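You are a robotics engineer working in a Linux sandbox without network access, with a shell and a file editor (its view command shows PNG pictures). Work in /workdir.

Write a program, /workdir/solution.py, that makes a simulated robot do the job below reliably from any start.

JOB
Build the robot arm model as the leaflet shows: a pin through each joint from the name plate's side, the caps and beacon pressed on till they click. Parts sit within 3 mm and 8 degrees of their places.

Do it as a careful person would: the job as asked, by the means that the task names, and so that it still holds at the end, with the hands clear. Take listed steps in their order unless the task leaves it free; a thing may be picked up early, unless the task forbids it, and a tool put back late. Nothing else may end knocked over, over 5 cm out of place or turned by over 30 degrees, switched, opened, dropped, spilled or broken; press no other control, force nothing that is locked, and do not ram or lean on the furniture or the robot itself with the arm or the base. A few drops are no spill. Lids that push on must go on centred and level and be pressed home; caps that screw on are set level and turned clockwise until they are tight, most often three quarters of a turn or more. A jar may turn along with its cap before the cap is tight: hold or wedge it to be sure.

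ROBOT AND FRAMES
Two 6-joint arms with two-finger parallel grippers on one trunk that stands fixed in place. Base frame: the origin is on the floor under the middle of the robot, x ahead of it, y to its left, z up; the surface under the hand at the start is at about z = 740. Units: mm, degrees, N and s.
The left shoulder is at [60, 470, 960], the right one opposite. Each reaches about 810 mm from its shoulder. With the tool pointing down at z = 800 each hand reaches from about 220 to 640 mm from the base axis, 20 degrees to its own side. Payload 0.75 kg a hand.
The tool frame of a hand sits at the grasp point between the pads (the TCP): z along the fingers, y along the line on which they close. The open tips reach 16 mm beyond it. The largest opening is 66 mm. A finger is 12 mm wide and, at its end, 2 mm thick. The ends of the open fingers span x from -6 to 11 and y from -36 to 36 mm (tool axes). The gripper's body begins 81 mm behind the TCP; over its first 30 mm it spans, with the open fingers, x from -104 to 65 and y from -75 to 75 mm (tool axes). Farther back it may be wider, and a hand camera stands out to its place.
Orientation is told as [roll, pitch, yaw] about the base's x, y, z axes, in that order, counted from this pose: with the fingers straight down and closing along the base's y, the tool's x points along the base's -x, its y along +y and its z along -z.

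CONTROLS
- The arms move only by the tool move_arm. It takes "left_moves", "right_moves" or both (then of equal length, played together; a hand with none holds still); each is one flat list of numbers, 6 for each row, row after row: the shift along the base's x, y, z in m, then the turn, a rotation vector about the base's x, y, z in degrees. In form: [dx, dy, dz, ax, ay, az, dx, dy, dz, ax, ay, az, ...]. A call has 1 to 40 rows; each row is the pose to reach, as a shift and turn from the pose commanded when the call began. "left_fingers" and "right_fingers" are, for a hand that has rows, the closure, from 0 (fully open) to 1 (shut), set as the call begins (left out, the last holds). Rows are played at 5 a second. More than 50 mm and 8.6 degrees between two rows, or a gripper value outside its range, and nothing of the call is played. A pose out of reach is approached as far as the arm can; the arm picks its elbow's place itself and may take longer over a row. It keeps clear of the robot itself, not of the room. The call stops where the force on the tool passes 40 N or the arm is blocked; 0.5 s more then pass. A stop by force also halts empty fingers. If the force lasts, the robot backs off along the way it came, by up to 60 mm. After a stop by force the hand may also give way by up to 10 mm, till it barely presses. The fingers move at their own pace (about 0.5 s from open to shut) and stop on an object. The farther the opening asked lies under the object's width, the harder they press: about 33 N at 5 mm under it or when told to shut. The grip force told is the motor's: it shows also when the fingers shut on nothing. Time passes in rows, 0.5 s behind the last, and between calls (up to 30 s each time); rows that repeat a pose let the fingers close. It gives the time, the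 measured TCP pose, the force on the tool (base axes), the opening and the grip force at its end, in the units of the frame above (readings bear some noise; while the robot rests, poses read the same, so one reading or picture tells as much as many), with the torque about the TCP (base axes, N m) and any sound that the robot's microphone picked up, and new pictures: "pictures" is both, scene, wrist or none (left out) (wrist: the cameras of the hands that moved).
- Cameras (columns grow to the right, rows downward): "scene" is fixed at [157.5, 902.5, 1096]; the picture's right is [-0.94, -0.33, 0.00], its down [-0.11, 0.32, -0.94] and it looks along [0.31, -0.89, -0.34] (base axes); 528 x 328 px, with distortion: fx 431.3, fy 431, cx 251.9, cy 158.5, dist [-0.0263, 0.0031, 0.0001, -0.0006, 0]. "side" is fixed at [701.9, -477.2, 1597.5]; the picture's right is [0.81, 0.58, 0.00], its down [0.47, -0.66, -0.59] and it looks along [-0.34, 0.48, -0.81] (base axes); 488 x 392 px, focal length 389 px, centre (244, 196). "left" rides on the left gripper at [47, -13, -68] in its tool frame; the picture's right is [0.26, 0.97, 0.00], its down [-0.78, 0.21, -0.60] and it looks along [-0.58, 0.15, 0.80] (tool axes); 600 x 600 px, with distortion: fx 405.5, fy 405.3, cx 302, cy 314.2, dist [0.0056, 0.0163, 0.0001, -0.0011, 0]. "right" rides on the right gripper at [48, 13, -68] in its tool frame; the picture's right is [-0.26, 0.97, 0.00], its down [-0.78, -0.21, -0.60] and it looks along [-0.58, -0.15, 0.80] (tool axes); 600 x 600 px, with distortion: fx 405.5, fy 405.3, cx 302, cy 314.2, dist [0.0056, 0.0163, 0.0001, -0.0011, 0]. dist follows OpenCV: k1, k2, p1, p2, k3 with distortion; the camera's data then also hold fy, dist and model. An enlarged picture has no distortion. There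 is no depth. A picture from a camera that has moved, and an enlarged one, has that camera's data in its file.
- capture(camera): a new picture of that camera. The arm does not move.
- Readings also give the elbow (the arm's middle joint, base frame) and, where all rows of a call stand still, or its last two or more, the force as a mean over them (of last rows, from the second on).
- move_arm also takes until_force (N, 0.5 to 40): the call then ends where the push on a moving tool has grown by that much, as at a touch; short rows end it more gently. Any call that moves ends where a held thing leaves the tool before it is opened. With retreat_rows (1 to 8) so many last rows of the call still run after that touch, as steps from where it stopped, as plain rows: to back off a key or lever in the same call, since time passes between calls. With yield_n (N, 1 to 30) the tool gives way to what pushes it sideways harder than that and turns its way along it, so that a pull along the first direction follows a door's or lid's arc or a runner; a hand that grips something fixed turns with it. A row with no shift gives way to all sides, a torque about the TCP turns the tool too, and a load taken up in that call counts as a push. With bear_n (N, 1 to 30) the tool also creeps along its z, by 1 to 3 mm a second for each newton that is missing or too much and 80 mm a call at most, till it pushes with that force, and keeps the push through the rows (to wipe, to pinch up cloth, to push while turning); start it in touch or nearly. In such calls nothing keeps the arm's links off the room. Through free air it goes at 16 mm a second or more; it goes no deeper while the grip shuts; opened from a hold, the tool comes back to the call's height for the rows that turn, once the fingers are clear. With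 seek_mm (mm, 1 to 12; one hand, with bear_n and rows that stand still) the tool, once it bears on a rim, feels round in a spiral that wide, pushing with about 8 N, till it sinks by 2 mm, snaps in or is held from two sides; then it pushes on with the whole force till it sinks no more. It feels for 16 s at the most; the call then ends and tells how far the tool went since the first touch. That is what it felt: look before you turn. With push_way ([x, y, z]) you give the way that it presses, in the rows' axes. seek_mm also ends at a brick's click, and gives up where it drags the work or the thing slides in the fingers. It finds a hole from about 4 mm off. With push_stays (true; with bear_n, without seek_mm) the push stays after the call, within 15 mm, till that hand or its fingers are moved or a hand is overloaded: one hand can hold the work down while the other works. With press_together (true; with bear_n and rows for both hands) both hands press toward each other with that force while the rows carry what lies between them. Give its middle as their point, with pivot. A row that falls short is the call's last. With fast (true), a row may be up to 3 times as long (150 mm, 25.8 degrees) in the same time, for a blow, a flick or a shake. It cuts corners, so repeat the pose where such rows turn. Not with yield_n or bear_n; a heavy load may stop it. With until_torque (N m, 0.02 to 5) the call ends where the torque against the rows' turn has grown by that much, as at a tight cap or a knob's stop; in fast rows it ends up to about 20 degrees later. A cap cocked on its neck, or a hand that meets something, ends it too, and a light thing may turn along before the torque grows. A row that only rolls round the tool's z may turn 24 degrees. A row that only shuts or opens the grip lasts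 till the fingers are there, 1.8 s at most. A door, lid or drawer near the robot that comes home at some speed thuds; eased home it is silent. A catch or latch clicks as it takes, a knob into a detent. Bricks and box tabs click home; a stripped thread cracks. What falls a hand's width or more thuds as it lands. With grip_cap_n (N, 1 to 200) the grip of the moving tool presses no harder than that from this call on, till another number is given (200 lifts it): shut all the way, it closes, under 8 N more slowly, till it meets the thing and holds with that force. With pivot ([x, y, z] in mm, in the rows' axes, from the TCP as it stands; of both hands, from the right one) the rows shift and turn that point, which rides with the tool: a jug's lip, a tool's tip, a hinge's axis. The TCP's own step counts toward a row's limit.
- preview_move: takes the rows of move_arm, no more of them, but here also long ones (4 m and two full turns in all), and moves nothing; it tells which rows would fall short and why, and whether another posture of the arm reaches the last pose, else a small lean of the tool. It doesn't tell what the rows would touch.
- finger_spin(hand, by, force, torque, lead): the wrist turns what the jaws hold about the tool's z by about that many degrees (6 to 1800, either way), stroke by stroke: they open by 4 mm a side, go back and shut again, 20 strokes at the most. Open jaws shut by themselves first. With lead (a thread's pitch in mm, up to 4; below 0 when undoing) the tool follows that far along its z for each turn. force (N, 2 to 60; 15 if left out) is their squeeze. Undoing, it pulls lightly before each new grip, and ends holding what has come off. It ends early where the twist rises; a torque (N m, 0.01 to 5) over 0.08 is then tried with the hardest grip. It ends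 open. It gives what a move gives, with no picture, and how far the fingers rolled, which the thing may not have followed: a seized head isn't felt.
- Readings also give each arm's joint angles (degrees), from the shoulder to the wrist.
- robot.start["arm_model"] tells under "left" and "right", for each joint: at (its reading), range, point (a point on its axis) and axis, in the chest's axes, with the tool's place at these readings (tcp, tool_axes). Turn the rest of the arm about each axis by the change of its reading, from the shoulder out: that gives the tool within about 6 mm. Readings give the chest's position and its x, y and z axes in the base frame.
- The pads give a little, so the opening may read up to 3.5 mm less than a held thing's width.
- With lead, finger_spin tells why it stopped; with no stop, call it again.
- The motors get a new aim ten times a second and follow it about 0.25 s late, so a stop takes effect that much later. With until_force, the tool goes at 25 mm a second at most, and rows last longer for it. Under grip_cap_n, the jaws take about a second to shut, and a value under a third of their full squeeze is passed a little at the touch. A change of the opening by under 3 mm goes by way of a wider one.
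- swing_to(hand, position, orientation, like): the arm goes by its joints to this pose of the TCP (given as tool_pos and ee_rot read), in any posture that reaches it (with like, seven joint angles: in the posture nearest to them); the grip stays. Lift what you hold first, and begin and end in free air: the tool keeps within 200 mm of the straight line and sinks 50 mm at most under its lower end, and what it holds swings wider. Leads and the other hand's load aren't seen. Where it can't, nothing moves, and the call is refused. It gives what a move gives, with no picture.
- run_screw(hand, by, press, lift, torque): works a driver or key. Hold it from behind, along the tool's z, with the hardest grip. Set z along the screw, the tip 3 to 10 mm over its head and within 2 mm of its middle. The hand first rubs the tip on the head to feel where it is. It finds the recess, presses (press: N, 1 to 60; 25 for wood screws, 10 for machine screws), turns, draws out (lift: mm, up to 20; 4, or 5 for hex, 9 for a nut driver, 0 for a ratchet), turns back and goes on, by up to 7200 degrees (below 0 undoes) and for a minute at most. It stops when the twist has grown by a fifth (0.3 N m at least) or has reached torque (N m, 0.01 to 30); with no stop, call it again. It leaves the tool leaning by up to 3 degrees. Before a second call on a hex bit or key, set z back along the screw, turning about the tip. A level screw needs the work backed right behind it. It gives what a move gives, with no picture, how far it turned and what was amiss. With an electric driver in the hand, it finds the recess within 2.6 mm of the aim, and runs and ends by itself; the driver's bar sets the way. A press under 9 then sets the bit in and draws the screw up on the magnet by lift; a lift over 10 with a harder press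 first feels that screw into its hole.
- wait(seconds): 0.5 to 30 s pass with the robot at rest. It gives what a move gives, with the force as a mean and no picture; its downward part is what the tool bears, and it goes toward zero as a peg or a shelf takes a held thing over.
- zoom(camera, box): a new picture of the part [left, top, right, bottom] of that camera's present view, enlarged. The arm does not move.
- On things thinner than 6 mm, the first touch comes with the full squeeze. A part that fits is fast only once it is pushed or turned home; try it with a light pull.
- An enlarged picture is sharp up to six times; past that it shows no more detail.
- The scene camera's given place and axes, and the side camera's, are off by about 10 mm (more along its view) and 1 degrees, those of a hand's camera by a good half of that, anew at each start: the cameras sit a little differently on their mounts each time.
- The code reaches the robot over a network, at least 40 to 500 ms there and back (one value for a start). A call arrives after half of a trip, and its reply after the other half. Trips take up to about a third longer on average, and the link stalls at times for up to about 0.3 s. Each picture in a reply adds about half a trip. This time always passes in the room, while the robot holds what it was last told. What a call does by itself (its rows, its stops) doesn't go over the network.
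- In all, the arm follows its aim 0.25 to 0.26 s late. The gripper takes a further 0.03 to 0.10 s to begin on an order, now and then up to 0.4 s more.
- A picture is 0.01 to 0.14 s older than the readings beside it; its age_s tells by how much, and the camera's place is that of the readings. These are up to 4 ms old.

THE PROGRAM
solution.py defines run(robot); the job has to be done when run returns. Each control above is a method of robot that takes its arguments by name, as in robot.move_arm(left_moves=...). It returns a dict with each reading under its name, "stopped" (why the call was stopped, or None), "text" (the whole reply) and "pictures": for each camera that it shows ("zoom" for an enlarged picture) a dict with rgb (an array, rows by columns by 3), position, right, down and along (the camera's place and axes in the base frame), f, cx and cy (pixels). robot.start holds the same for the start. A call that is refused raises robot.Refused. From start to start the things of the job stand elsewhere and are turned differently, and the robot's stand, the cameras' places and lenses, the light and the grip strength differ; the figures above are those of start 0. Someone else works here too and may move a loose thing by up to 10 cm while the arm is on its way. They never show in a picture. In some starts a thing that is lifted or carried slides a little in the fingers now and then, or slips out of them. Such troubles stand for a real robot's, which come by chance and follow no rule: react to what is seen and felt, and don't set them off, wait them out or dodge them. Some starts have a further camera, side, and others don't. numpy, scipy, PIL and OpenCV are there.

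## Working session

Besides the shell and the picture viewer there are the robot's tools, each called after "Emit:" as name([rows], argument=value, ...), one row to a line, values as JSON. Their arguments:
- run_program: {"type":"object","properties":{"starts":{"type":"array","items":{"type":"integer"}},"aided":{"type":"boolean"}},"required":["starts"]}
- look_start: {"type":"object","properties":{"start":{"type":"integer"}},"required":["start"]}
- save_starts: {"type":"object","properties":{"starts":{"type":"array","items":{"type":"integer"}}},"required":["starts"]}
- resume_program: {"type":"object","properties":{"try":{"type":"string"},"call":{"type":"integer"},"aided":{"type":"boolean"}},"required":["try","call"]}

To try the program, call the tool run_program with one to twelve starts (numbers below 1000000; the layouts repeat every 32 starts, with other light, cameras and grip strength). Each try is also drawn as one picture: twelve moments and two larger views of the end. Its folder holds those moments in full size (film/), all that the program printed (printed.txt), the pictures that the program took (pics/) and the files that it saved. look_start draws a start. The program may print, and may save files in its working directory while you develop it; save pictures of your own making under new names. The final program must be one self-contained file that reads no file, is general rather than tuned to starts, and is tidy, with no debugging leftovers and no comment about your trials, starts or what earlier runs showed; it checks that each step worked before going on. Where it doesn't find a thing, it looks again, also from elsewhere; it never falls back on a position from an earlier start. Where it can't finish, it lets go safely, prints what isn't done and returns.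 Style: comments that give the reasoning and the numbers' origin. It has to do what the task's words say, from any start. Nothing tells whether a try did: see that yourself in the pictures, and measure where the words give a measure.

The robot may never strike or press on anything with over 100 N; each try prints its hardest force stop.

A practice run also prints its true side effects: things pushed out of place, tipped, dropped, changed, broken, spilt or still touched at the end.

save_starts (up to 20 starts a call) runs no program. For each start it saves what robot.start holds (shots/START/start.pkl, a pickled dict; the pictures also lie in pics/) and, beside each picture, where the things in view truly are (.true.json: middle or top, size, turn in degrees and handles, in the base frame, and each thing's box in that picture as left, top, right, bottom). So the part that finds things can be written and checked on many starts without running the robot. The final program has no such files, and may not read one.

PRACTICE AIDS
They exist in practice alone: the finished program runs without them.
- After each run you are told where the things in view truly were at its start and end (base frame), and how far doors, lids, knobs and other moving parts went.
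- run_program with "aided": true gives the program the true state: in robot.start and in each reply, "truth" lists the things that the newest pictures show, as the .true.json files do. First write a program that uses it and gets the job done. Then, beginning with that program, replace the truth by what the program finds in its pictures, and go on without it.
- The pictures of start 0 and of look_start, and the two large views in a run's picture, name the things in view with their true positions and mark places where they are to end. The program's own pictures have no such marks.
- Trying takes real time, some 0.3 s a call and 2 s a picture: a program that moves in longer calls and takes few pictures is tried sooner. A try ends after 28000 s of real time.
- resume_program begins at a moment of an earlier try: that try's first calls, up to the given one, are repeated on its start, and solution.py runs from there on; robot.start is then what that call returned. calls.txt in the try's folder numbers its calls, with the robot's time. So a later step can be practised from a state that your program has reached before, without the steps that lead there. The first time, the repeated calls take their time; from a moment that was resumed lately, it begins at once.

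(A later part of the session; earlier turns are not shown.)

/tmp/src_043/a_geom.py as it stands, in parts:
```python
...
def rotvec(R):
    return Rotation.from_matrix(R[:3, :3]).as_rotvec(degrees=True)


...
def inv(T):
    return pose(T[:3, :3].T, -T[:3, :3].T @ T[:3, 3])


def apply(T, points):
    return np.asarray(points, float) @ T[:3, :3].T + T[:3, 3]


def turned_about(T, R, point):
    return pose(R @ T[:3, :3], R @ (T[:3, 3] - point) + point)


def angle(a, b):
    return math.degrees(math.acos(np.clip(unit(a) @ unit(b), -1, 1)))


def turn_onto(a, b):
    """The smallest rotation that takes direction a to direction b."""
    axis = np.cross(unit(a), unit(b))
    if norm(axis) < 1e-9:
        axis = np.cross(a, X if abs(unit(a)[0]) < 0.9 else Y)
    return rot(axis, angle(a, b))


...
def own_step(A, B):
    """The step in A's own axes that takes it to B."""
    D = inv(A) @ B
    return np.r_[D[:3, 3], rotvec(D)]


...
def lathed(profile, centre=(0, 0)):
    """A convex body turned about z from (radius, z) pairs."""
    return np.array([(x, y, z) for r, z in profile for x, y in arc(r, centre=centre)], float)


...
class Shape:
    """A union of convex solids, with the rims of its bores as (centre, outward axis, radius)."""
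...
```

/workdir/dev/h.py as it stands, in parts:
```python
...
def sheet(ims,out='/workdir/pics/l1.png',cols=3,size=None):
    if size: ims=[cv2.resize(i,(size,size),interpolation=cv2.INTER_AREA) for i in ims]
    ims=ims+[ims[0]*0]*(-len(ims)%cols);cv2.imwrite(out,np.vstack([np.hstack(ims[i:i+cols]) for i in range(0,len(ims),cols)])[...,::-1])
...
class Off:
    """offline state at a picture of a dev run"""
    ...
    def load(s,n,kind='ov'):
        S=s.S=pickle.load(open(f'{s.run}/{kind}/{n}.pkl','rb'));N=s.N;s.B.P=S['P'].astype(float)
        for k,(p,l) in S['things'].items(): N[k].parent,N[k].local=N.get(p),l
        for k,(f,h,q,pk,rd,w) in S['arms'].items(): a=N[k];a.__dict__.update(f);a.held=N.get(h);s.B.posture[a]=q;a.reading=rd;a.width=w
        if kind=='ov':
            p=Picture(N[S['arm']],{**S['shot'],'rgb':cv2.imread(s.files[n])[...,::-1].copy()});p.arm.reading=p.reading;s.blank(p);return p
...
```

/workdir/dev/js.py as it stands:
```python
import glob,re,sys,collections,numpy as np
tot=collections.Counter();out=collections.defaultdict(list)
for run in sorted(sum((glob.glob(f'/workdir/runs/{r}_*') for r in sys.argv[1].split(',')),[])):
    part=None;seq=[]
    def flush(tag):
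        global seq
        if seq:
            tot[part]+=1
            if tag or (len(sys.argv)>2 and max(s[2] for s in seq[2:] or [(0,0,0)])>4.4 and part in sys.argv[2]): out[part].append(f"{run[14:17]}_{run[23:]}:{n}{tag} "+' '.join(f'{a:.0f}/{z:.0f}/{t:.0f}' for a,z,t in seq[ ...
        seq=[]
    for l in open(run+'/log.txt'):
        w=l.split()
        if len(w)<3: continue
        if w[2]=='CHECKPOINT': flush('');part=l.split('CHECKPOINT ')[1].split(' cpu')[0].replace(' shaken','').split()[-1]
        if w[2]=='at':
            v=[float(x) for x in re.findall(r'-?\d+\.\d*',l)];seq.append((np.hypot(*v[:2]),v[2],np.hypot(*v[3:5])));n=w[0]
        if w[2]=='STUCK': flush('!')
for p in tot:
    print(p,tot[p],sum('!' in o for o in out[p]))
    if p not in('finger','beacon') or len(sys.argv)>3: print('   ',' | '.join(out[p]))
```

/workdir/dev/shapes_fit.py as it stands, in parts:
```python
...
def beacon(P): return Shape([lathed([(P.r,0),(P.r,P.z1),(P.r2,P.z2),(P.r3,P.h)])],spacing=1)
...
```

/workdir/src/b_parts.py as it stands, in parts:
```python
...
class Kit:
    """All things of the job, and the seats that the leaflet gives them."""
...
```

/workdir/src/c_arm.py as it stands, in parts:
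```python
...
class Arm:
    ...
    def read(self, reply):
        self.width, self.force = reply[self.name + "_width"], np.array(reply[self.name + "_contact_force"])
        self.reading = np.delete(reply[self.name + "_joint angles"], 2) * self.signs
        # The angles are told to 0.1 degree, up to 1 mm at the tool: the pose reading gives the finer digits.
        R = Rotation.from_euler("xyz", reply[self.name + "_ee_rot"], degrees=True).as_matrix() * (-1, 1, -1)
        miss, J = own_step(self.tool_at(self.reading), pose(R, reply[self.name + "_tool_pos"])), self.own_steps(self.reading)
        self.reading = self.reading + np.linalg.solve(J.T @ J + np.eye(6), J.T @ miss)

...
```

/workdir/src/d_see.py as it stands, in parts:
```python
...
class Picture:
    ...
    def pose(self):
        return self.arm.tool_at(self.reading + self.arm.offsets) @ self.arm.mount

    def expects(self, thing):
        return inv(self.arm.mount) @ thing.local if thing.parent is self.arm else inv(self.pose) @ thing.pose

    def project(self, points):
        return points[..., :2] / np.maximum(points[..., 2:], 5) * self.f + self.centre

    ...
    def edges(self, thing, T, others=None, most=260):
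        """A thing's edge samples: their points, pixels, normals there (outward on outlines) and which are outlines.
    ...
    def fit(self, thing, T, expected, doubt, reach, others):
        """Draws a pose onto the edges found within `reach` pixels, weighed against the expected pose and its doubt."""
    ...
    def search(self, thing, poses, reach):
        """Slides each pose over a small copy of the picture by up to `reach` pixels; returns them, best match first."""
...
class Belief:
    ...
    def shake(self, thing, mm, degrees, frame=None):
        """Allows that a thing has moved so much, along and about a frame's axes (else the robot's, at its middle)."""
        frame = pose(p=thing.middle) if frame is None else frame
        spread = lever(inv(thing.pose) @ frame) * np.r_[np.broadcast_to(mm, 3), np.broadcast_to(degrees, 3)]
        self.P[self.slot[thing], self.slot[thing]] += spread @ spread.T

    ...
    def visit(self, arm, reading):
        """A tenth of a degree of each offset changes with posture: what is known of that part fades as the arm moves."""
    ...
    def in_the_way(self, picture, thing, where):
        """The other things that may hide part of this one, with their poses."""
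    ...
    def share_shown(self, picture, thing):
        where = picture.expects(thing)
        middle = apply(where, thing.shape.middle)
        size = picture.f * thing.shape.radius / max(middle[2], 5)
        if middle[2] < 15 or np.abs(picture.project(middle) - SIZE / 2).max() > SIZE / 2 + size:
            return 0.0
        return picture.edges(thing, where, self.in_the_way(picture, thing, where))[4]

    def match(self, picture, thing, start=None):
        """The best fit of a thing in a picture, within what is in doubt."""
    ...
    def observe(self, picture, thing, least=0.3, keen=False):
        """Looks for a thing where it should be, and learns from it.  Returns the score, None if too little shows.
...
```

```bash
cd /workdir; for s in 162; do grep -n "CHECKPOINT beacon" runs/048_start$s/log.txt | head -3; awk '/CHECKPOINT beacon/{p=1} /CHECKPOINT name plate/{p=0} p' runs/048_start$s/log.txt | grep -v " look " | cut -c1-150 | head -70; done
```

```text
444:619 1237s CHECKPOINT beacon cpu 141
528:686 1355s CHECKPOINT beacon shaken cpu 174
542:701 1400s CHECKPOINT beacon cpu 187
619 1237s CHECKPOINT beacon cpu 141
619 1237s plan beacon [3.3] [('right', 20, 45, 45)]
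626 1261s grip beacon [-0.3 -0.1  0.2  0.   0.3 -0. ] 18.6
632 1292s stray beacon 31 [-1.4 -0.2  0.8  2.   8.9 -0. ]
632 1292s at [ 1.8 -1.4 20. ] [ 0.6  1.3 -0. ] [-0.9 -0.2  1.8]
635 1295s at [ 0.2 -0.  13.5] [-0.   0.2  0. ] [-2.2 -6.1  0.9]
638 1301s stray base 53 [ 9.6  0.1 -0.  -0.   0.  -0.1]
638 1301s at [-9.6 -0.6  2.4] [-2.5 -1.2  0. ] [0.  1.5 1.5]
638 1301s STUCK
641 1304s stray base 40 [ 3.6 -0.  -0.   0.   0.   0.1]
641 1304s stray beacon 35 [-1.1 -0.3  0.2  1.5  9.   0.1]
641 1304s at [-10.6  -0.2  22.5] [0.1 0.4 0. ] [ 2.2  8.  -4.8]
644 1307s at [ 1.2  0.2 12.5] [0.1 0.3 0. ] [ 0.   3.3 -4.4]
647 1313s at [-1.5  0.5  7.7] [-2.5 -0.8  0. ] [-2.4 -6.   5.3]
647 1313s STUCK
649 1316s stray base 20 [-8.3 -0.5 -0.3 -0.  -0.   0.1]
650 1316s at [ 9.9 -0.2 22. ] [-6.9 -3.6  0. ] [ 2.6  6.6 -5.4]
653 1319s at [ 1.1 -0.3 12.2] [-0.  -0.3 -0. ] [-0.7 -3.   2. ]
656 1325s stray base 52 [ 9.7  0.1 -0.  -0.  -0.  -0.1]
656 1325s stray beacon 19 [-2.3 -0.1 -2.5  3.6  4.5 -1.5]
656 1325s at [-11.5   0.8  -0.6] [ 5.1  1.6 -0. ] [-2.4 -7.6  2.4]
656 1325s STUCK
659 1328s stray beacon 20 [ 0.5  0.8 -0.3  0.9  8.9  0.2]
659 1328s at [-10.9   0.4  22. ] [ 7.3  4.8 -0. ] [ 3.2  6.4 -4.7]
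661 1331s stray base 24 [-10.4   0.1  -0.1  -0.    0.    0.6]
662 1331s at [ 8.9  1.3 13. ] [-0.3 -0.1  0. ] [ 0.3  1.4 -3.7]
665 1333s stray base 44 [-2.2  0.3 -0.  -0.  -0.  -0.1]
665 1333s at [ 2.8 -0.1 14. ] [-0.3 -0.   0. ] [-1.9 -7.3  1.6]
667 1336s stray base 26 [1.3 0.  0.1 0.  0.  1. ]
668 1336s stray base 50 [ 9.5 -0.  -0.  -0.   0.  -0.2]
668 1336s at [-11.6  -0.3  14.9] [-0.2 -0.   0. ] [-1.1 -7.   2.9]
670 1338s stray base 27 [-9.6  0.4 -0.4 -0.  -0.1  0.6]
671 1338s at [ 9.4  1.  14. ] [-0.2  0.   0. ] [ 2.2  7.6 -3.7]
674 1341s stray base 52 [ 9.5 -0.  -0.  -0.  -0.  -0.2]
674 1341s at [-9.3 -0.6 13.6] [-0.3  0.1 -0. ] [-1.5 -7.6  2.5]
674 1341s STUCK
677 1344s at [ 1.9 -0.1 20.3] [-7.  -4.4  0. ] [ 1.6  3.9 -2.7]
680 1347s at [ 1.   0.7 11.9] [-0.2 -0.4  0. ] [-0.6 -4.6  2.6]
683 1353s at [-2.8  0.3  8.8] [ 0.8  0.9 -0. ] [-2.8 -6.7  6. ]
683 1353s STUCK
685 1355s stray base 20 [-9.  -0.7  0.1 -0.   0.   0.1]
686 1355s stray beacon 42 [-1.5 -0.6  0.8  0.3  8.2 -0.2]
686 1355s at [10.   2.8 21.2] [ 6.   4.5 -0. ] [ 2.2  7.  -4.8]
686 1355s TROUBLE the beacon does not go into its seat
686 1355s CHECKPOINT beacon shaken cpu 174
687 1358s locate base
693 1379s confirm base [373. -11. 760.] [-0.  0.  1.] [79, 78]
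701 1400s sits cube [ 0.  -0.1 -0.4  0.4 -0.9 -0.5]
701 1400s sits motor [ 0.1 -0.   0.2 -0.5 -0.6  0. ]
701 1400s sits counterweight [ 0.3 -0.4  0.1 -0.9  0.8 -0. ]
701 1400s sits inner finger [-0.4 -0.   0.9  1.  -0.3 -0.5]
701 1400s sits outer finger [ 0.3  0.3  0.7  0.1 -0.4 -0.6]
701 1400s CHECKPOINT beacon cpu 187
701 1400s plan beacon [1.6] [('right', 19.5, 0, 44)]
706 1425s stray beacon 22 [-0.5  0.   1.3  1.6  8.2 -2.9]
706 1425s at [-0.4  0.1 20.7] [ 0.9 -0.4  0. ] [ 0.3 -0.2  1.7]
709 1428s at [ 2.1  0.2 11. ] [-0.5 -0.4  0. ] [-2.6 -7.   3.1]
712 1430s at [-0.1 -0.6 13.2] [ 0.1  0.1 -0. ] [ 2.   5.2 -3.3]
715 1436s at [-3.2  0.8  9.3] [-2.3  0.   0. ] [-1.9 -4.8  6.2]
715 1436s STUCK
718 1439s stray beacon 25 [-0.5  0.1  1.1  2.   8.   0.8]
718 1439s at [-0.9  1.1 22.4] [ 0.7  0.7 -0. ] [ 2.4  8.7 -4.2]
721 1442s at [ 0.6 -0.2 15.1] [-0.4  0.1  0. ] [-3.8 -6.4  2.1]
724 1448s at [ 0.5 -0.1  1.7] [-0.9 -0.3  0. ] [-0.3 -1.6  2.8]
725 1451s press 8 [ -2.7 -11.3   7.6] 1
726 1453s eased [-0.5 -2.6 -2.7]
731 1459s sits beacon [-0.1 -0.2  0.5 -0.3  0.3 -0. ]
```

```bash
cd /workdir; awk '$1>=626 && $1<=660' runs/048_start162/log.txt | grep " look " | cut -c1-150; dev/mo 048_start162 4 450 631 632 634 635 637 638 646 647
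```

```text
631 1292s    look r *bas:54 sho:79 *bea:67
632 1292s    look l *bas:56 sho:68 shopin:71 mot:76 *bea:56
634 1295s    look r *bas:49 mot:52 *bea:58
635 1295s    look l *bas:46 sho:65 shopin:70 mot:77 *bea:51
637 1301s    look r *bas:45 mot:56 *bea:54
638 1301s    look l *bas:73 sho:24 mot:47 *bea:38
640 1304s    look r *bas:19 shopin:46 *bea:64
641 1304s    look l *bas:71 sho:28 shopin:46 mot:61 *bea:56
643 1307s    look r *bas:37 mot:22 *bea:49
644 1307s    look l *bas:68 sho:30 shopin:44 mot:55 *bea:50
646 1313s    look r *bas:38 mot:20 *bea:50
647 1313s    look l *bas:70 sho:25 mot:48 *bea:38
649 1316s    look r *bas:56 sho:76 mot:55 *bea:61
650 1316s    look l *bas:47 sho:61 shopin:70 mot:79 *bea:44
652 1319s    look r *bas:49 mot:46 *bea:63
653 1319s    look l *bas:52 sho:70 shopin:72 mot:78 *bea:28
655 1325s    look r *bas:42 mot:54 *bea:58
656 1325s    look l *bas:67 sho:22 mot:49 *bea:51
658 1328s    look r *bas:20 sho:49 shopin:8 *bea:71
659 1328s    look l *bas:67 sho:23 mot:45 *bea:57
```

View /workdir/pics/m.png

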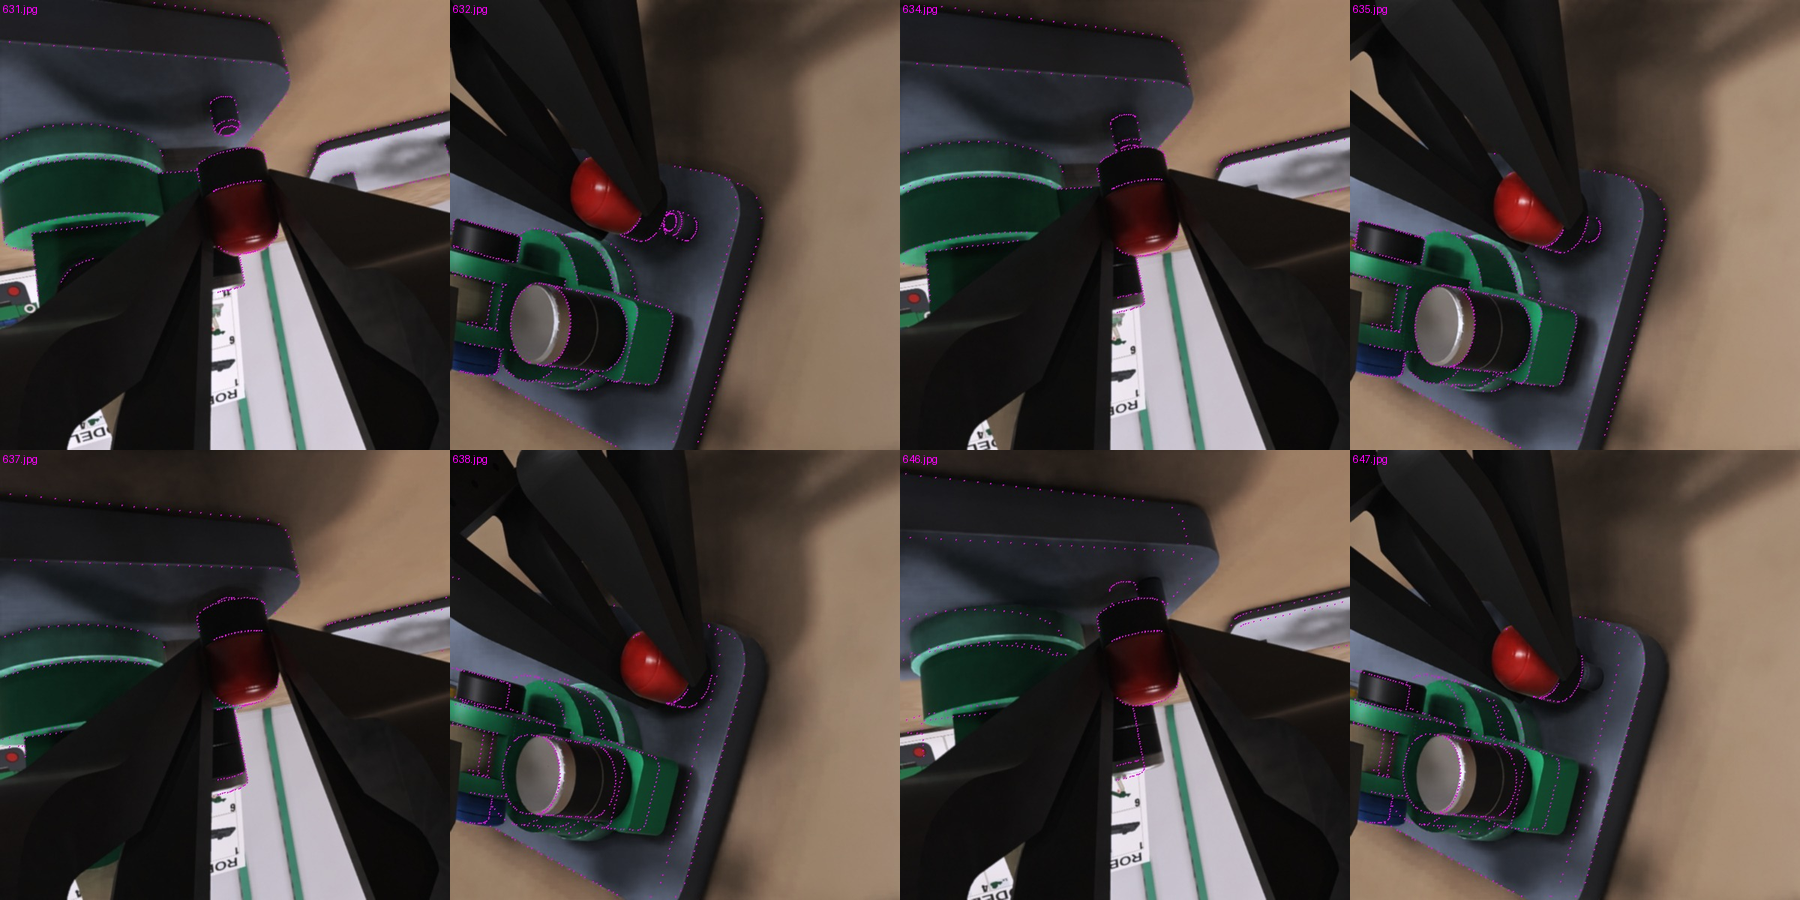

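```bash
cd /workdir; cat dev/h.py; for d in runs/04[78]*; do echo -n "${d##*/}:$(grep -c 'stray base' $d/log.txt)/$(grep -c 'stray .* tray' $d/log.txt) "; done; echo; for s in 163 165 170; do echo == $s; awk '/CHECKPOINT beacon/{p=1} /CHECKPOINT name plate/{p=0} p' runs/048_start$s/log.txt | grep -v " look \|sits [cmio]" | cut -c1-110 | head -34; done
```

```text
import sys,pickle,glob,time,json
sys.path.insert(0,'/workdir/src')
import importlib
globals().update(vars(importlib.import_module(sorted(glob.glob('/workdir/src/*.py'))[-1].split('/')[-1][:-3])))
np.set_printoptions(precision=2,suppress=True,linewidth=200)
def sheet(ims,out='/workdir/pics/l1.png',cols=3,size=None):
    if size: ims=[cv2.resize(i,(size,size),interpolation=cv2.INTER_AREA) for i in ims]
    ims=ims+[ims[0]*0]*(-len(ims)%cols);cv2.imwrite(out,np.vstack([np.hstack(ims[i:i+cols]) for i in range(0,len(ims),cols)])[...,::-1])
def overlay(B,p,things):
    im=p.rgb.copy()
    for t in things:
        if t.known and B.share_shown(p,t)>0:
            T=p.expects(t)
            for u,v in np.round(p.edges(t,T,B.in_the_way(p,t,T),400)[1]).astype(int): im[v,u]=(255,0,255)
    return im
def survey_data(run):
    L=pickle.load(open(run+'/log.pkl','rb'));arms={n:Arm(n) for n in('left','right')};P=[];truth={}
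    for e in L:
        a=arms[e['arm']];a.reading=e['reading'];a.width=e['width'];P.append(Picture(a,{**e['shot'],'rgb':cv2.imdecode(e['shot']['rgb'],1)}))
        for t in e['truth'] or []: truth[t['name'],tuple(t['centre'])]=t
    return list(arms.values()),P,list(truth.values())
RUNS=sorted(glob.glob('/workdir/runs/01[89]_*'))
class Off:
    """offline state at a picture of a dev run"""
    def __init__(s,run):
        s.run=glob.glob(f'/workdir/runs/{run}*')[0];s.kit=Kit();s.arms=[Arm('left'),Arm('right')]
        for a in s.arms: a.reading=np.array([0,0,90,0,60,0.])
        s.B=Belief(s.kit,s.arms);s.pl=Planner(s.kit,s.arms)
        s.ns=sorted(int(f.split('/')[-1][:-4]) for f in glob.glob(s.run+'/ov/*.pkl'))
        s.files=dict(zip(s.ns[::-1],sorted(glob.glob(s.run+'/pics/*_zoom.png'),key=lambda f:-int(f.split('/')[-1].split('_')[0]))))
        s.N={t.name:t for t in s.kit.things+s.arms+[a.jaws for a in s.arms]}
    def load(s,n,kind='ov'):
        S=s.S=pickle.load(open(f'{s.run}/{kind}/{n}.pkl','rb'));N=s.N;s.B.P=S['P'].astype(float)
        for k,(p,l) in S['things'].items(): N[k].parent,N[k].local=N.get(p),l
        for k,(f,h,q,pk,rd,w) in S['arms'].items(): a=N[k];a.__dict__.update(f);a.held=N.get(h);s.B.posture[a]=q;a.reading=rd;a.width=w
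        if kind=='ov':
            p=Picture(N[S['arm']],{**S['shot'],'rgb':cv2.imread(s.files[n])[...,::-1].copy()});p.arm.reading=p.reading;s.blank(p);return p
    def blank(s,p): p.blank_hands(s.arms[p.arm is s.arms[0]])
def sends(run):
    L=[]
    for r in sorted(glob.glob(f'/workdir/runs/{run}*/sends.pkl')):
        f=open(r,'rb')
        while True:
            try: L.append({**pickle.load(f),'run':r.split('/')[-2]})
            except EOFError: break
    return L
I=lambda v:(np.asarray(v)*100).round().astype(int)
047_start137:0/0 047_start139:3/0 047_start140:1/0 047_start143:1/0 047_start144:0/0 047_start145:0/0 047_start146:0/0 047_start148:2/0 047_start150:0/0 047_start152:0/0 047_start153:3/0 047_start156:2/0 048_start160:0/0 048_start161:0/0 048_start162:12/0 048_start163:6/0 048_start164:1/0 048_start165:0/1 048_start166:0/0 048_start167:3/0 048_start168:3/1 048_start170:0/0 048_start179:2/0 048_start189:1/0 
== 163
618 1307s CHECKPOINT beacon cpu 175
618 1307s plan beacon [3.4] [('right', 20, 40, 40)]
625 1331s grip beacon [-0.3 -0.9 -0.8  0.1  0.2  0.2] 18.3
630 1352s stray beacon 37 [ 1.3  0.2 -2.5  4.7  8.3 -0.3]
630 1352s at [-1.1  1.2 22.5] [ 1.9  2.1 -0. ] [-0.4 -5.2  1.6]
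633 1355s at [-0.3 -0.1 14.8] [-0.3 -0.3  0. ] [ -2.5 -10.1   1.2]
636 1362s at [-1.   0.   8.5] [-3.2 -0.6 -0. ] [-2.4 -0.8  5.1]
636 1362s STUCK
639 1365s stray beacon 26 [ 1.4  0.4 -2.   5.7  8.3  0.6]
639 1365s at [ 1.8 -2.1 19.8] [ 1.2  0.7 -0. ] [ 0.5  3.1 -2.8]
642 1368s at [-2.6  2.4 16.4] [-1.  -0.6 -0. ] [ -3.7 -11.9   2. ]
645 1371s at [-0.2 -0.1 14.9] [-0.4 -0.3  0. ] [ 3.9 11.5 -2.9]
648 1378s stray base 47 [ 7.9 -0.   0.   0.  -0.  -0.1]
648 1378s at [-7.9 -0.8  3.8] [-2.8 -1.   0. ] [-2.8 -7.7  1.8]
648 1378s STUCK
651 1381s at [-11.8   3.4  27.1] [-5.6 -2.2  0. ] [ 0.9  1.4 -4.2]
653 1385s stray base 24 [-8.8  2.5 -0.9 -0.  -0.1 -0.1]
654 1385s at [ 8.7 -0.8 13.7] [ 0.5 -0.2 -0. ] [ 2.7 10.9 -3.2]
657 1388s at [-0.1  1.6 14.3] [ 0.6  0.1 -0. ] [-3.1 -9.7  1.7]
660 1390s at [-0.2  1.6 13.7] [ 0.4 -0.1  0. ] [ -3.4 -10.2   1.8]
663 1393s at [-1.1  0.9 16.4] [ 0.2  0.  -0. ] [ 1.4  5.1 -3.8]
666 1400s stray base 45 [ 7.9 -0.1  0.   0.  -0.   0.1]
666 1400s at [-10.    0.5   9.1] [-0.5  0.1  0. ] [-1.4  5.   8.9]
666 1400s STUCK
668 1404s stray base 27 [-7.8 -1.9  0.4  0.   0.   0.2]
669 1404s stray beacon 43 [ 2.1  0.3 -3.4  5.2  8.2 -1.2]
669 1404s at [10.3 -1.2 19.7] [ 6.2  3.3 -0. ] [ 3.6 10.5 -2.7]
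672 1407s stray base 43 [-0.5  0.4  0.  -0.  -0.   0.1]
672 1407s at [-3.1  2.6 17.4] [-3.1 -2.4  0. ] [ -3.4 -11.    0.8]
675 1410s at [ 1.   0.6 14.9] [ 0.3 -0.1 -0. ] [ 3.3 11.3 -3. ]
678 1417s at [-0.6 -0.1  2. ] [-2.3 -0.7  0. ] [ -4.3 -11.4   2.7]
679 1420s press 8 [-2.5 -7.5  6.3] 1
680 1422s eased [-1.4 -4.8 -3.7]
685 1428s stray base 50 [ 7.8  0.2  0.  -0.  -0.  -0. ]
== 165
666 1596s CHECKPOINT beacon cpu 165
666 1596s plan beacon [2.8] [('right', 20, 43, 45)]
676 1627s grip beacon [ 0.7 -1.9  0.6  0.2 -0.2  0.3] 18.6
681 1643s stray beacon 30 [-1.1 -0.7 -2.2 -2.1 -8.6  0.3]
681 1643s at [ 4.1 -1.2 22.8] [ 0.2  1.1 -0. ] [-2.5 -6.   2.3]
684 1648s at [ 0.8  0.1 13.2] [-0.  -0.2 -0. ] [-2.9 -7.8  2.4]
687 1655s at [-3.  -0.   9.2] [-0.7 -0.2 -0. ] [-0.1  1.5  8.5]
687 1655s STUCK
690 1659s stray beacon 18 [-0.8 -0.6 -0.8 -3.1 -9.1  0.4]
690 1659s at [ 2.5 -0.7 20.1] [ 0.8  0.2 -0. ] [ 1.3  5.3 -3.8]
693 1663s at [ 0.6 -0.3 14.9] [-0.3 -0.5  0. ] [-2.4 -6.1  1.8]
696 1671s at [-2.1 -1.1  9.2] [-0.7 -0.5 -0. ] [-2.6 -4.2  8.2]
696 1671s STUCK
699 1674s stray beacon 29 [-0.4 -1.  -1.4 -1.1 -8.1  0.5]
699 1674s at [ 2.5 -1.5 16. ] [0.9 3.  0. ] [ 1.4  2.6 -3.7]
702 1678s at [-1.4  0.1 15. ] [-1.  -3.7 -0. ] [-3.4 -8.8  1.8]
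705 1686s stray beacon 28 [ 0.8 -0.  -0.7 -1.7 -8.9 -0.9]
705 1686s at [-2.5 -0.1  7. ] [4.2 5.  0. ] [-2.5 -7.5  5.3]
708 1692s at [ 0.6 -0.9  3.5] [-0.1 -1.  -0. ] [-2.6 -7.9  2.9]
709 1696s press 8 [-4.1 -9.5  5.1] 1
710 1698s eased [-1.2 -5.8 -1.9]
715 1705s sits beacon [ 0.  -0.1  0.5 -0.   0.5  0. ]
== 170
715 1543s CHECKPOINT beacon cpu 169
715 1543s plan beacon [3.6] [('right', 20, 43, 45)]
722 1564s grip beacon [-0.7 -0.   0.   0.1 -0.1 -0.1] 19.1
727 1586s stray beacon 35 [-0.2 -1.4 -1.9 -0.1 -7.8  0.1]
727 1586s at [ 1.6 -0.6 19.2] [4.1 2.1 0. ] [-2.1 -5.9  1.9]
730 1589s at [-2.   1.1 14.7] [-0.4  0.   0. ] [-3.1 -9.3  2. ]
733 1592s at [ 0.2  0.1 14.1] [-0.4 -0.1 -0. ] [ 3.3  8.9 -4.1]
736 1599s at [-0.7 -0.1  8.4] [-3.5 -1.8 -0. ] [-4.1 -6.   5.4]
736 1599s STUCK
739 1603s stray beacon 29 [ 0.5 -0.7 -0.7 -1.1 -9.5  0.1]
739 1603s at [-0.9 -0.1 24.3] [-1.8 -2.7 -0. ] [-0.7 -1.2 -4. ]
742 1607s at [-0.3  0.6 14.6] [-0.9 -0.  -0. ] [1.2 2.3 1.9]
745 1614s at [-3.5 -0.3  9.2] [-2.3 -0.9 -0. ] [0.6 4.9 9.3]
745 1614s STUCK
748 1617s stray beacon 31 [ 0.4 -1.2 -1.4  0.1 -8.6  0.2]
748 1617s at [-0.3  0.9 20.7] [1.2 2.5 0. ] [ 2.7  9.9 -3.6]
751 1620s at [-0.1  0.1 12.9] [0.1 0.2 0. ] [-3.1 -9.1  1.8]
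754 1627s at [-0.2 -0.2  2.2] [-0.6 -0.2 -0. ] [ -1.6 -10.    2.6]
755 1631s press 8 [-4.5 -9.2  7.7] 1
756 1632s eased [-1.7 -4.6 -1.2]
761 1639s sits beacon [-0.1 -0.1  0.5  0.2  0.6  0. ]
```

```bash
cd /workdir; cat > /tmp/t1.py <<'E'
exec(open('/workdir/dev/h.py').read())
ims=[]
for run,n in (('048_start170',726),('048_start165',680),('048_start163',629)):
    o=Off(run);b=o.kit.beacon
    # state after both views = state at next picture
    p=o.load(n);first=b.local.copy();f=o.B.match(p,b);own=p.arm.mount@f.pose
    nxt=[k for k in o.ns if k>n+1][0]
    o.load(nxt);later=b.local.copy()
    print(run,'own vs first',own_step(first,own),'later vs first',own_step(first,later),f.score)
    p=o.load(n)
    for T in (own,later):
        b.local=T;E=p.expects(b);c=p.project(apply(E,b.shape.middle)).astype(int)
        im=cv2.resize(cv2.convertScaleAbs(p.rgb,alpha=2.2)[c[1]-100:c[1]+100,c[0]-100:c[0]+100],None,fx=3,fy=3,interpolation=cv2.INTER_CUBIC)
        for u,v in p.edges(b,E,[],400)[1]: cv2.circle(im,(int((u-c[0]+100.5)*3),int((v-c[1]+100.5)*3)),0,(0,255,255),1)
        ims.append(im)
sheet(ims[0::2]+ims[1::2],cols=3)
E
python /tmp/t1.py
```

```text
048_start170 own vs first [-0.79  0.12 -0.04 -0.11  4.42  0.02] later vs first [-2.28 -1.49 -1.28 -0.14 -4.66  0.16] 0.6103118961444699
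048_start165 own vs first [-2.18  1.01  0.98  1.64  3.    0.04] later vs first [-3.33  1.93  2.26  0.52 -1.32  0.11] 0.6887303941655146
048_start163 own vs first [-0.   -0.06 -0.56 -4.41 -4.31  0.02] later vs first [-0.55  0.25  0.23  0.44  2.93 -2.44] 0.6442850165281983
```

View /workdir/pics/l1.png

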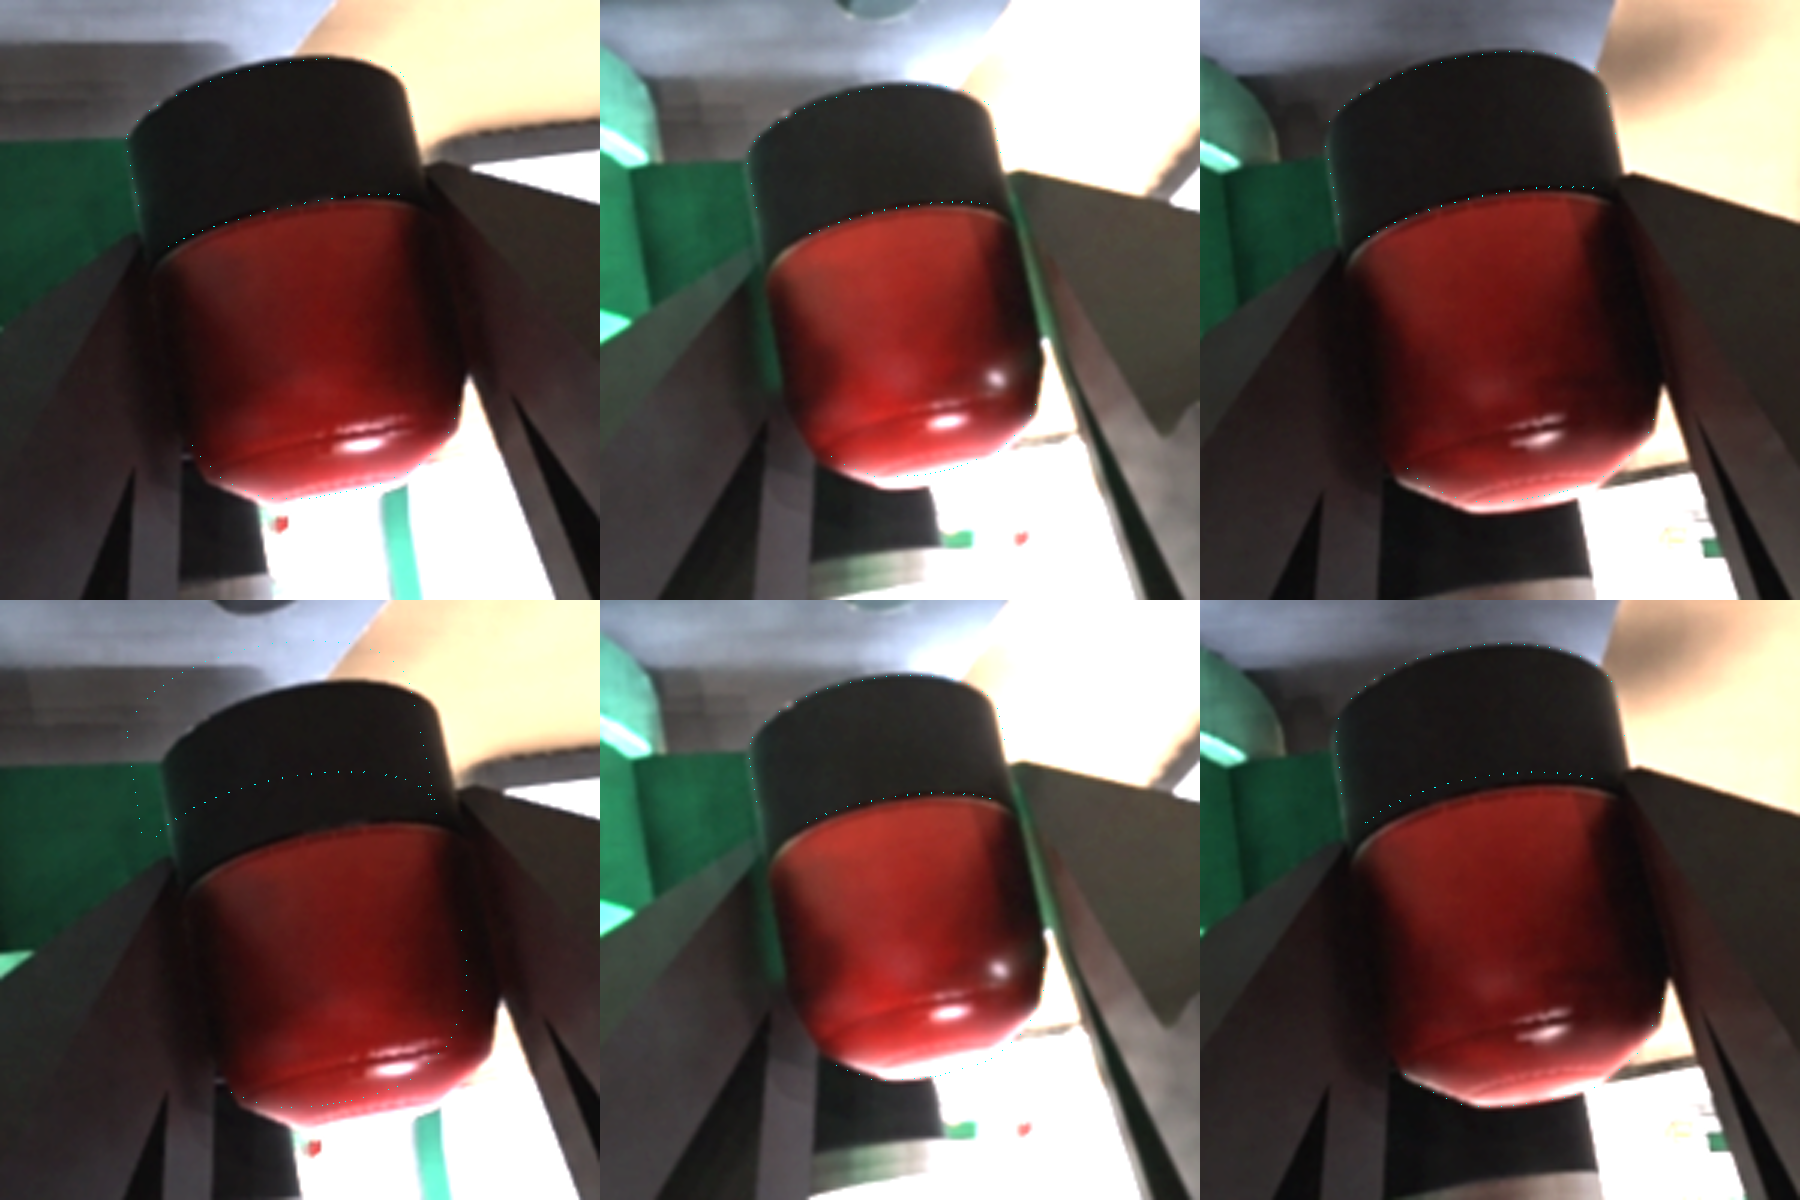

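```bash
cd /workdir; cat > dev/beacon.py <<'E'
exec(open('/workdir/dev/h.py').read())
import re
D=[]
for run in sorted(glob.glob('/workdir/runs/04[78]*')):
    o=Off(run.split('/')[-1]);b=o.kit.beacon;L=open(run+'/log.txt').read()
    g=int(re.search(r'^(\d+) \d+s grip beacon',L,re.M).group(1))
    s=int(re.findall(r'^(\d+) \d+s eased',L,re.M)[-1])
    for n in [k for k in o.ns if k<g][-2:]+[k for k in o.ns if k>s][:2]:
        p=o.load(n);o.B.visit(p.arm,p.reading)
        if o.B.share_shown(p,b)<0.6 or angle(b.pose[:3,2],Z)>8: continue
        f=o.B.match(p,b);W=p.pose@f.pose;W=turned_about(W,turn_onto(W[:3,2],Z),apply(W,(0,0,13)))
        T=inv(p.pose)@W;D.append((p,T,o.B.in_the_way(p,b,T),run[-3:],n,angle(p.pose[:3,3]-W[:3,3],Z)))
print(len(D),[round(d[5]) for d in D])
def shape(v):
    h,r1,z1,r2,z2,r3,z3=v
    return Shape([lathed([(10,0),(10,h)]),lathed([(r1,h),(r1,z1),(r2,z2),(r3,z3)])],[((0,0,0),-Z,4.6)],1)
C=np.diag([1.5,1.5,1.5,.2,.2,.2])**2
def score(S):
    b.shape=S;return np.mean([p.fit(b,T,T,C,6,ot).score for p,T,ot,*_ in D if _[2]>42])
print('old',score(Kit().beacon.shape))
v=np.array([9.5,9.9,21,7.5,25,3.5,27.]);best=score(shape(v));print(v,best)
for st in (0.8,0.4,0.4,0.2):
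    for i in range(7):
        for s in (1,-1):
            ok=False
            while True:
                w=v.copy();w[i]+=s*st*(0.4 if i==1 else 1)
                if w[1]>9.95: break
                x=score(shape(w))
                if x<=best: break
                v,best,ok=w,x,True
            if ok: break
    print(v,best,flush=True)
E
time python dev/beacon.py
```

```text
96 [57, 61, 57, 58, 59, 64, 58, 58, 54, 58, 52, 58, 61, 65, 57, 74, 50, 56, 53, 58, 58, 63, 57, 44, 11, 17, 18, 58, 51, 55, 53, 59, 49, 56, 53, 73, 61, 65, 60, 44, 52, 59, 54, 43, 12, 9, 16, 75, 52, 58, 54, 58, 51, 55, 52, 58, 16, 22, 56, 42, 53, 58, 52, 45, 52, 56, 53, 57, 55, 60, 56, 44, 54, 59, 54, 59, 52, 54, 50, 59, 57, 62, 64, 42, 56, 61, 54, 43, 50, 54, 54, 44, 20, 15, 17, 58]
old 0.7629388861749568
[ 9.5  9.9 21.   7.5 25.   3.5 27. ] 0.7511656476877128
[ 9.5  9.9 20.2  8.3 25.   3.5 27. ] 0.7757586204304782
[ 9.9  9.9 20.6  8.3 24.6  3.9 27. ] 0.7909152054281026
[ 9.5  9.9 20.6  8.3 24.6  3.9 27. ] 0.7958191964391669
[ 9.7  9.9 20.4  8.3 24.6  3.9 26.8] 0.7977018575327035
real	0m56.845s
user	1m1.746s
sys	0m0.231s
```

```bash
cd /workdir; cat > dev/beacon2.py <<'E'
exec(open('/workdir/dev/h.py').read())
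import re
def shape(v):
    h,r1,z1,r2,z2,r3,z3=v
    return Shape([lathed([(10,0),(10,h)]),lathed([(r1,h),(r1,z1),(r2,z2),(r3,z3)])],[((0,0,0),-Z,4.6)],1)
D=[]
for run in sorted(glob.glob('/workdir/runs/04[78]*')):
    L=open(run+'/log.txt').read()
    g=int(re.search(r'^(\d+) \d+s grip beacon',L,re.M).group(1))
    n=[int(k) for k in re.findall(r'^(\d+) \d+s at ',L,re.M) if int(k)>g][0]
    o=Off(run.split('/')[-1])
    if n-1 not in o.ns: continue
    q=o.load(n);p=o.load(n-1);D.append((o,n,p,q))
def trial(S,show=False):
    out=[]
    for o,n,p,q in D:
        o.load(n-1,'ov' ) if 0 else None
        s=o.S;N=o.N;o.B.P=s['P'].astype(float)
        for k,(pp,l) in s['things'].items(): N[k].parent,N[k].local=N.get(pp),l
        for k,(f,h,qq,pk,rd,w) in s['arms'].items(): a=N[k];a.__dict__.update(f);o.B.posture[a]=qq
        b=o.kit.beacon;b.shape=S;l0=b.local
        o.B.observe(p,o.kit.base,0.05);s1=o.B.observe(p,b,0.1);l1=b.local
        o.B.observe(q,o.kit.base,0.05);s2=o.B.match(q,b).score
        o.B.shake(b,(1,.1,1),(.3,5,.3),p.arm.pads);s3=o.B.observe(q,b,0.1);l2=b.local
        out.append((s1 or 0,s2,s3 or 0,rotvec(l1@inv(l0))[1],rotvec(l2@inv(l1))[1]))
    out=np.array(out)
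    if show: print(out[:,3].round().astype(int));print(out[:,4].round().astype(int));print(out.mean(0))
    return out[:,0].mean()+0.5*out[:,1].mean()
print(len(D),trial(Kit().beacon.shape,1))
v=np.array([9.7,9.9,20.4,8.3,24.6,3.9,26.8]);best=trial(shape(v),1);print(best)
for st in (0.4,0.2):
    for i in range(7):
        for s in (1,-1):
            ok=False
            while True:
                w=v.copy();w[i]+=s*st*(0.4 if i==1 else 1)
                if w[1]>9.95: break
                x=trial(shape(w))
                if x<=best: break
                v,best,ok=w,x,True
            if ok: break
    print(v,best,flush=True)
trial(shape(v),1)
E
time python dev/beacon2.py
```

```text
[5 5 2 9 4 5 0 4 3 5 6 1 5 4 0 6 5 3 6 3 5 4 4 8]
[-6 -6 -6 -9 -6 -6  0 -5 -4 -5 -6 -1 -6 -6  0 -7 -5 -6 -5 -4  0 -6 -5 -7]
[ 0.63  0.42  0.68  4.3  -4.85]
24 0.8368505889388641
[ 2  1 -2  5  1  1  5  0  0  1  2  2  0  0  0  2  1  0  1 -1  1  0 -1  0]
[-2 -1 -2 -5 -2  0 -4 -2 -1  1 -2 -1 -1 -2  0 -2 -1  1 -1  0  0  0  1  0]
[ 0.67  0.54  0.72  0.81 -1.07]
0.9398396958315471
[10.1  9.9 20.8  8.3 24.6  3.5 26.4] 1.0130502178422272
[ 9.7  9.9 20.8  8.3 24.2  3.7 26.2] 1.0396066996115012
[ 0 -1 -4  4 -1 -1  0 -2 -2  0  0  1 -2 -2  0  0 -1 -2 -1 -2 -1 -2 -2  7]
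[ 0  0 -1 -4 -1  1  0  0  0  1  0  0  0  0  0  0  0  2  0  0  1  2  1 -6]
[ 0.68  0.71  0.74 -0.55 -0.08]
real	3m22.483s
user	3m26.768s
sys	0m1.308s
```

```bash
cd /workdir; cat runs/04[78]*/log.txt | grep -oP "stray [A-Za-z ]+" | sort | uniq -c | sort -rn | tr '\n' ';'; echo; python dev/js.py 047,048; cat runs/04[78]*/log.txt | grep -oP "TROUBLE .*" | sed -E 's/[0-9]+ mm/N mm/' | sort | uniq -c | sort -rn
```

```text
     40 stray base ;     32 stray beacon ;     29 stray gripper head ;     10 stray shoulder pin ;      7 stray wrist pin ;      7 stray elbow pin ;      5 stray upper arm ;      5 stray motor ;      3 stray ring ;      3 stray counterweight ;      2 stray shoulder ;      2 stray pin tray ;      2 stray outer finger ;      2 stray RIVAL upper arm ;      1 stray name plate ;      1 stray cube ;
ring 24 0
    
cube 25 1
    048_168:115! 1/12/0 2/6/2
shoulder 24 0
    
motor 25 1
    047_156:181! 1/16/0 2/12/4
arm 26 2
    048_161:216! 1/40/0 5/27/2 2/21/1 5/20/3 4/20/1 | 048_161:226! 1/40/0 8/30/5
pin 72 0
    
cap 72 0
    
forearm 24 0
    
counterweight 26 2
    047_144:562! 2/17/5 1/15/1 4/12/10 | 047_146:441! 0/18/1 3/13/6
head 24 0
    
finger 48 0
beacon 40 15
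plate 26 2
    048_165:736! 1/13/1 1/7/2 | 048_168:702! 1/14/0 4/9/3
      2 TROUBLE the shoulder is not where it was
      1 TROUBLE the right arm was stopped: stopped in row 10 (right hand): the held thing left the tool; the commanded pose is now the measured one
      1 TROUBLE the left arm cannot go straight there
      1 TROUBLE the fingers shut to N mm on the wrist cap
      1 TROUBLE the elbow pin does not sit right
      1 TROUBLE the counterweight is not where it was
      1 TROUBLE the counterweight is not to be found
      1 TROUBLE the beacon does not sit right
      1 TROUBLE the beacon does not go into its seat
      1 TROUBLE the base is not where it was
```

```bash
cd /workdir; grep "stray gripper head\|stray .* pin " runs/04[78]*/log.txt | sed -E 's#runs/04._start##; s#/log.txt##; s/ [0-9]+s stray//; s/ +/ /g' | cut -c1-90; grep -h -B12 "TROUBLE the fingers shut" runs/048_start165/log.txt | cut -c1-140;
```

```text
137:639 gripper head 42 [ 0.6 0.2 0. 0.9 1.3 -0.7]
137:644 gripper head 38 [ 0.5 0. -0.9 0.7 2.3 -0.7]
139:600 gripper head 24 [ 0. 0.1 -0.6 -0.3 3.1 -0.1]
140:377 elbow pin 35 [-3.7 -4. 0.1 0.9 -0.5 -0.4]
140:382 elbow pin 19 [-1.5 1.4 0.9 -0.9 -5.5 -0. ]
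140:654 gripper head 29 [ 0. -0.3 -0.5 0.1 3. -1.1]
140:657 gripper head 30 [-0.1 -0.1 -0.4 0.5 2.5 -1.1]
143:267 shoulder pin 36 [ 1.2 1.4 -0.1 -6.5 4.4 -0.9]
143:402 elbow pin 34 [-0.2 -0.4 0.5 -3.2 3.5 -0.5]
143:543 wrist pin 40 [-5.8 -3.5 0.7 -0.2 0.8 0.3]
144:635 gripper head 31 [-4.9 -0.6 0.2 -0.8 -0.1 0.7]
144:747 gripper head 18 [ 0.4 -0.4 -0.8 -1.3 2.8 -0.5]
145:283 shoulder pin 39 [-2.8 -5.1 0.5 2.1 -1.5 0.7]
145:650 gripper head 12 [ 2.4 1.2 -0.8 3. 8.4 -0.9]
148:314 shoulder pin 33 [-4.1 -4. 0.1 2.2 -2.7 -0.1]
148:335 shoulder pin 31 [-0.3 -0.2 -1.8 0.3 -0.8 -0.2]
148:395 elbow pin 43 [-0.9 0. -1.2 -1.2 2.6 -0.7]
148:530 wrist pin 44 [ 0.4 0.2 0.4 -1.3 2.9 1. ]
148:657 gripper head 43 [-0.4 -0. -0.2 0.7 0.7 -0.3]
152:629 gripper head 40 [-0.2 0.1 -0.2 0.5 1.6 -0.6]
152:632 gripper head 34 [-0.3 0.2 -0.4 0.8 1.7 -0.8]
153:498 wrist pin 45 [-7.1 -1.8 1.6 0.6 1.6 0.2]
153:610 gripper head 21 [ 0.6 0. -0.4 0.5 3.6 0.3]
156:493 gripper head 24 [ 0.2 0. -1.9 -1.2 -0.4 -0.3]
160:589 gripper head 33 [ 0.2 0.2 -0.2 -0.2 3.2 -0.2]
160:595 gripper head 40 [ 1.1 0.2 0.3 0.4 1.4 -0.3]
161:617 gripper head 33 [-0.2 0.1 -0.4 0.4 2.6 -0.3]
161:620 gripper head 40 [ 0.2 0.1 -0.1 0.3 1.3 -0.4]
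161:623 gripper head 35 [ 0.1 0.1 -0.2 0.9 1.4 -0.4]
161:625 gripper head 37 [ 0.7 -0.6 -2.5 -0.1 3.9 -0.9]
162:370 elbow pin 36 [ 2.2 -2.2 -0.3 -6.4 13.3 0.7]
162:602 gripper head 33 [-0.2 -0.2 -0.4 0.9 2.5 -0.9]
162:611 gripper head 34 [-0.2 0.9 0.6 2.9 0.2 0.6]
163:476 wrist pin 42 [ 0. 0.1 -1.4 -1.6 2.7 -1.2]
163:604 gripper head 42 [-0. 0.1 -0.1 0.5 0.9 -0.4]
163:607 gripper head 41 [-0.3 0. -0.2 0.7 1.4 -0.6]
163:610 gripper head 39 [-0.3 -0. -0.1 0.3 1.2 -0.4]
164:276 shoulder pin 41 [-4.3 -4.3 -0.2 -0. 0.3 -0.5]
164:632 gripper head 43 [ 0. 0.1 -0.1 0.4 1.4 -0.5]
165:527 wrist pin 34 [-6.2 -3.6 1.1 -0.2 1.2 -0.7]
165:529 wrist pin 12 [ 3. 2.5 -3.4 0. 2. -0.1]
165:649 gripper head 42 [ 0.1 0.1 -0. 0.4 1.3 -0.5]
165:661 gripper head 39 [ 0.4 0. -0. 1.3 1.5 -0.2]
166:251 shoulder pin 43 [-2. -2.2 -0.2 -5.8 6.1 -0.6]
167:274 shoulder pin 44 [-3.1 -5.5 0.5 2.7 -1.5 0.4]
167:385 elbow pin 38 [-3.9 -4.4 0.4 2.1 -1.3 -0.7]
168:230 shoulder pin 16 [-0.9 1.6 1.9 -1.5 0.5 -1.4]
168:521 wrist pin 32 [-4.8 -4.7 2. -1.1 1.3 0. ]
168:637 gripper head 38 [1.3 0.1 0.6 1.1 2.1 0.8]
170:279 shoulder pin 28 [ 2.1 -0.3 0.9 -5.3 6.7 -0.2]
170:401 elbow pin 33 [-0.4 -0.7 0.1 -3. 2. -0.2]
179:471 gripper head 45 [ -2. -2.7 -0.4 0.5 -0.7 -11. ]
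189:282 shoulder pin 35 [-1.5 -2.9 0.4 -2.4 1.7 0.6]
529 1270s    look r bas:80 upparm:84 sho:67 *grihea:76 shopin:84 *wripin:94 mot:77 cub:89
529 1270s stray wrist pin 12 [ 3.   2.5 -3.4  0.   2.  -0.1]
530 1270s    look l bas:67 *grihea:66 *wripin:85
530 1270s at [-0.4  2.1  1.3] [1.8 0.5 0. ] [ 4.4  9.  -0.4]
534 1279s    look r bas:77 for:91 upparm:81 sho:73 grihea:75 shopin:74 elbpin:79 *wripin:92 mot:74 cub:89
535 1279s    look l bas:68 grihea:71 *wripin:75 cub:80
535 1279s sits wrist pin [-0.1 -0.1  1.1 -0.8  0.4 -0. ]
535 1279s CHECKPOINT wrist cap cpu 125
535 1279s plan wrist cap [3.0] [('right', 22, 18, 20)]
538 1293s    look r pintra:77 *wricap:88
540 1296s    look r pintra:66 *wricap:89
544 1305s grip wrist cap [ 1.6 -7.  14.2  0.8  0.8  0.7] 0.0
544 1305s TROUBLE the fingers shut to 0 mm on the wrist cap
```

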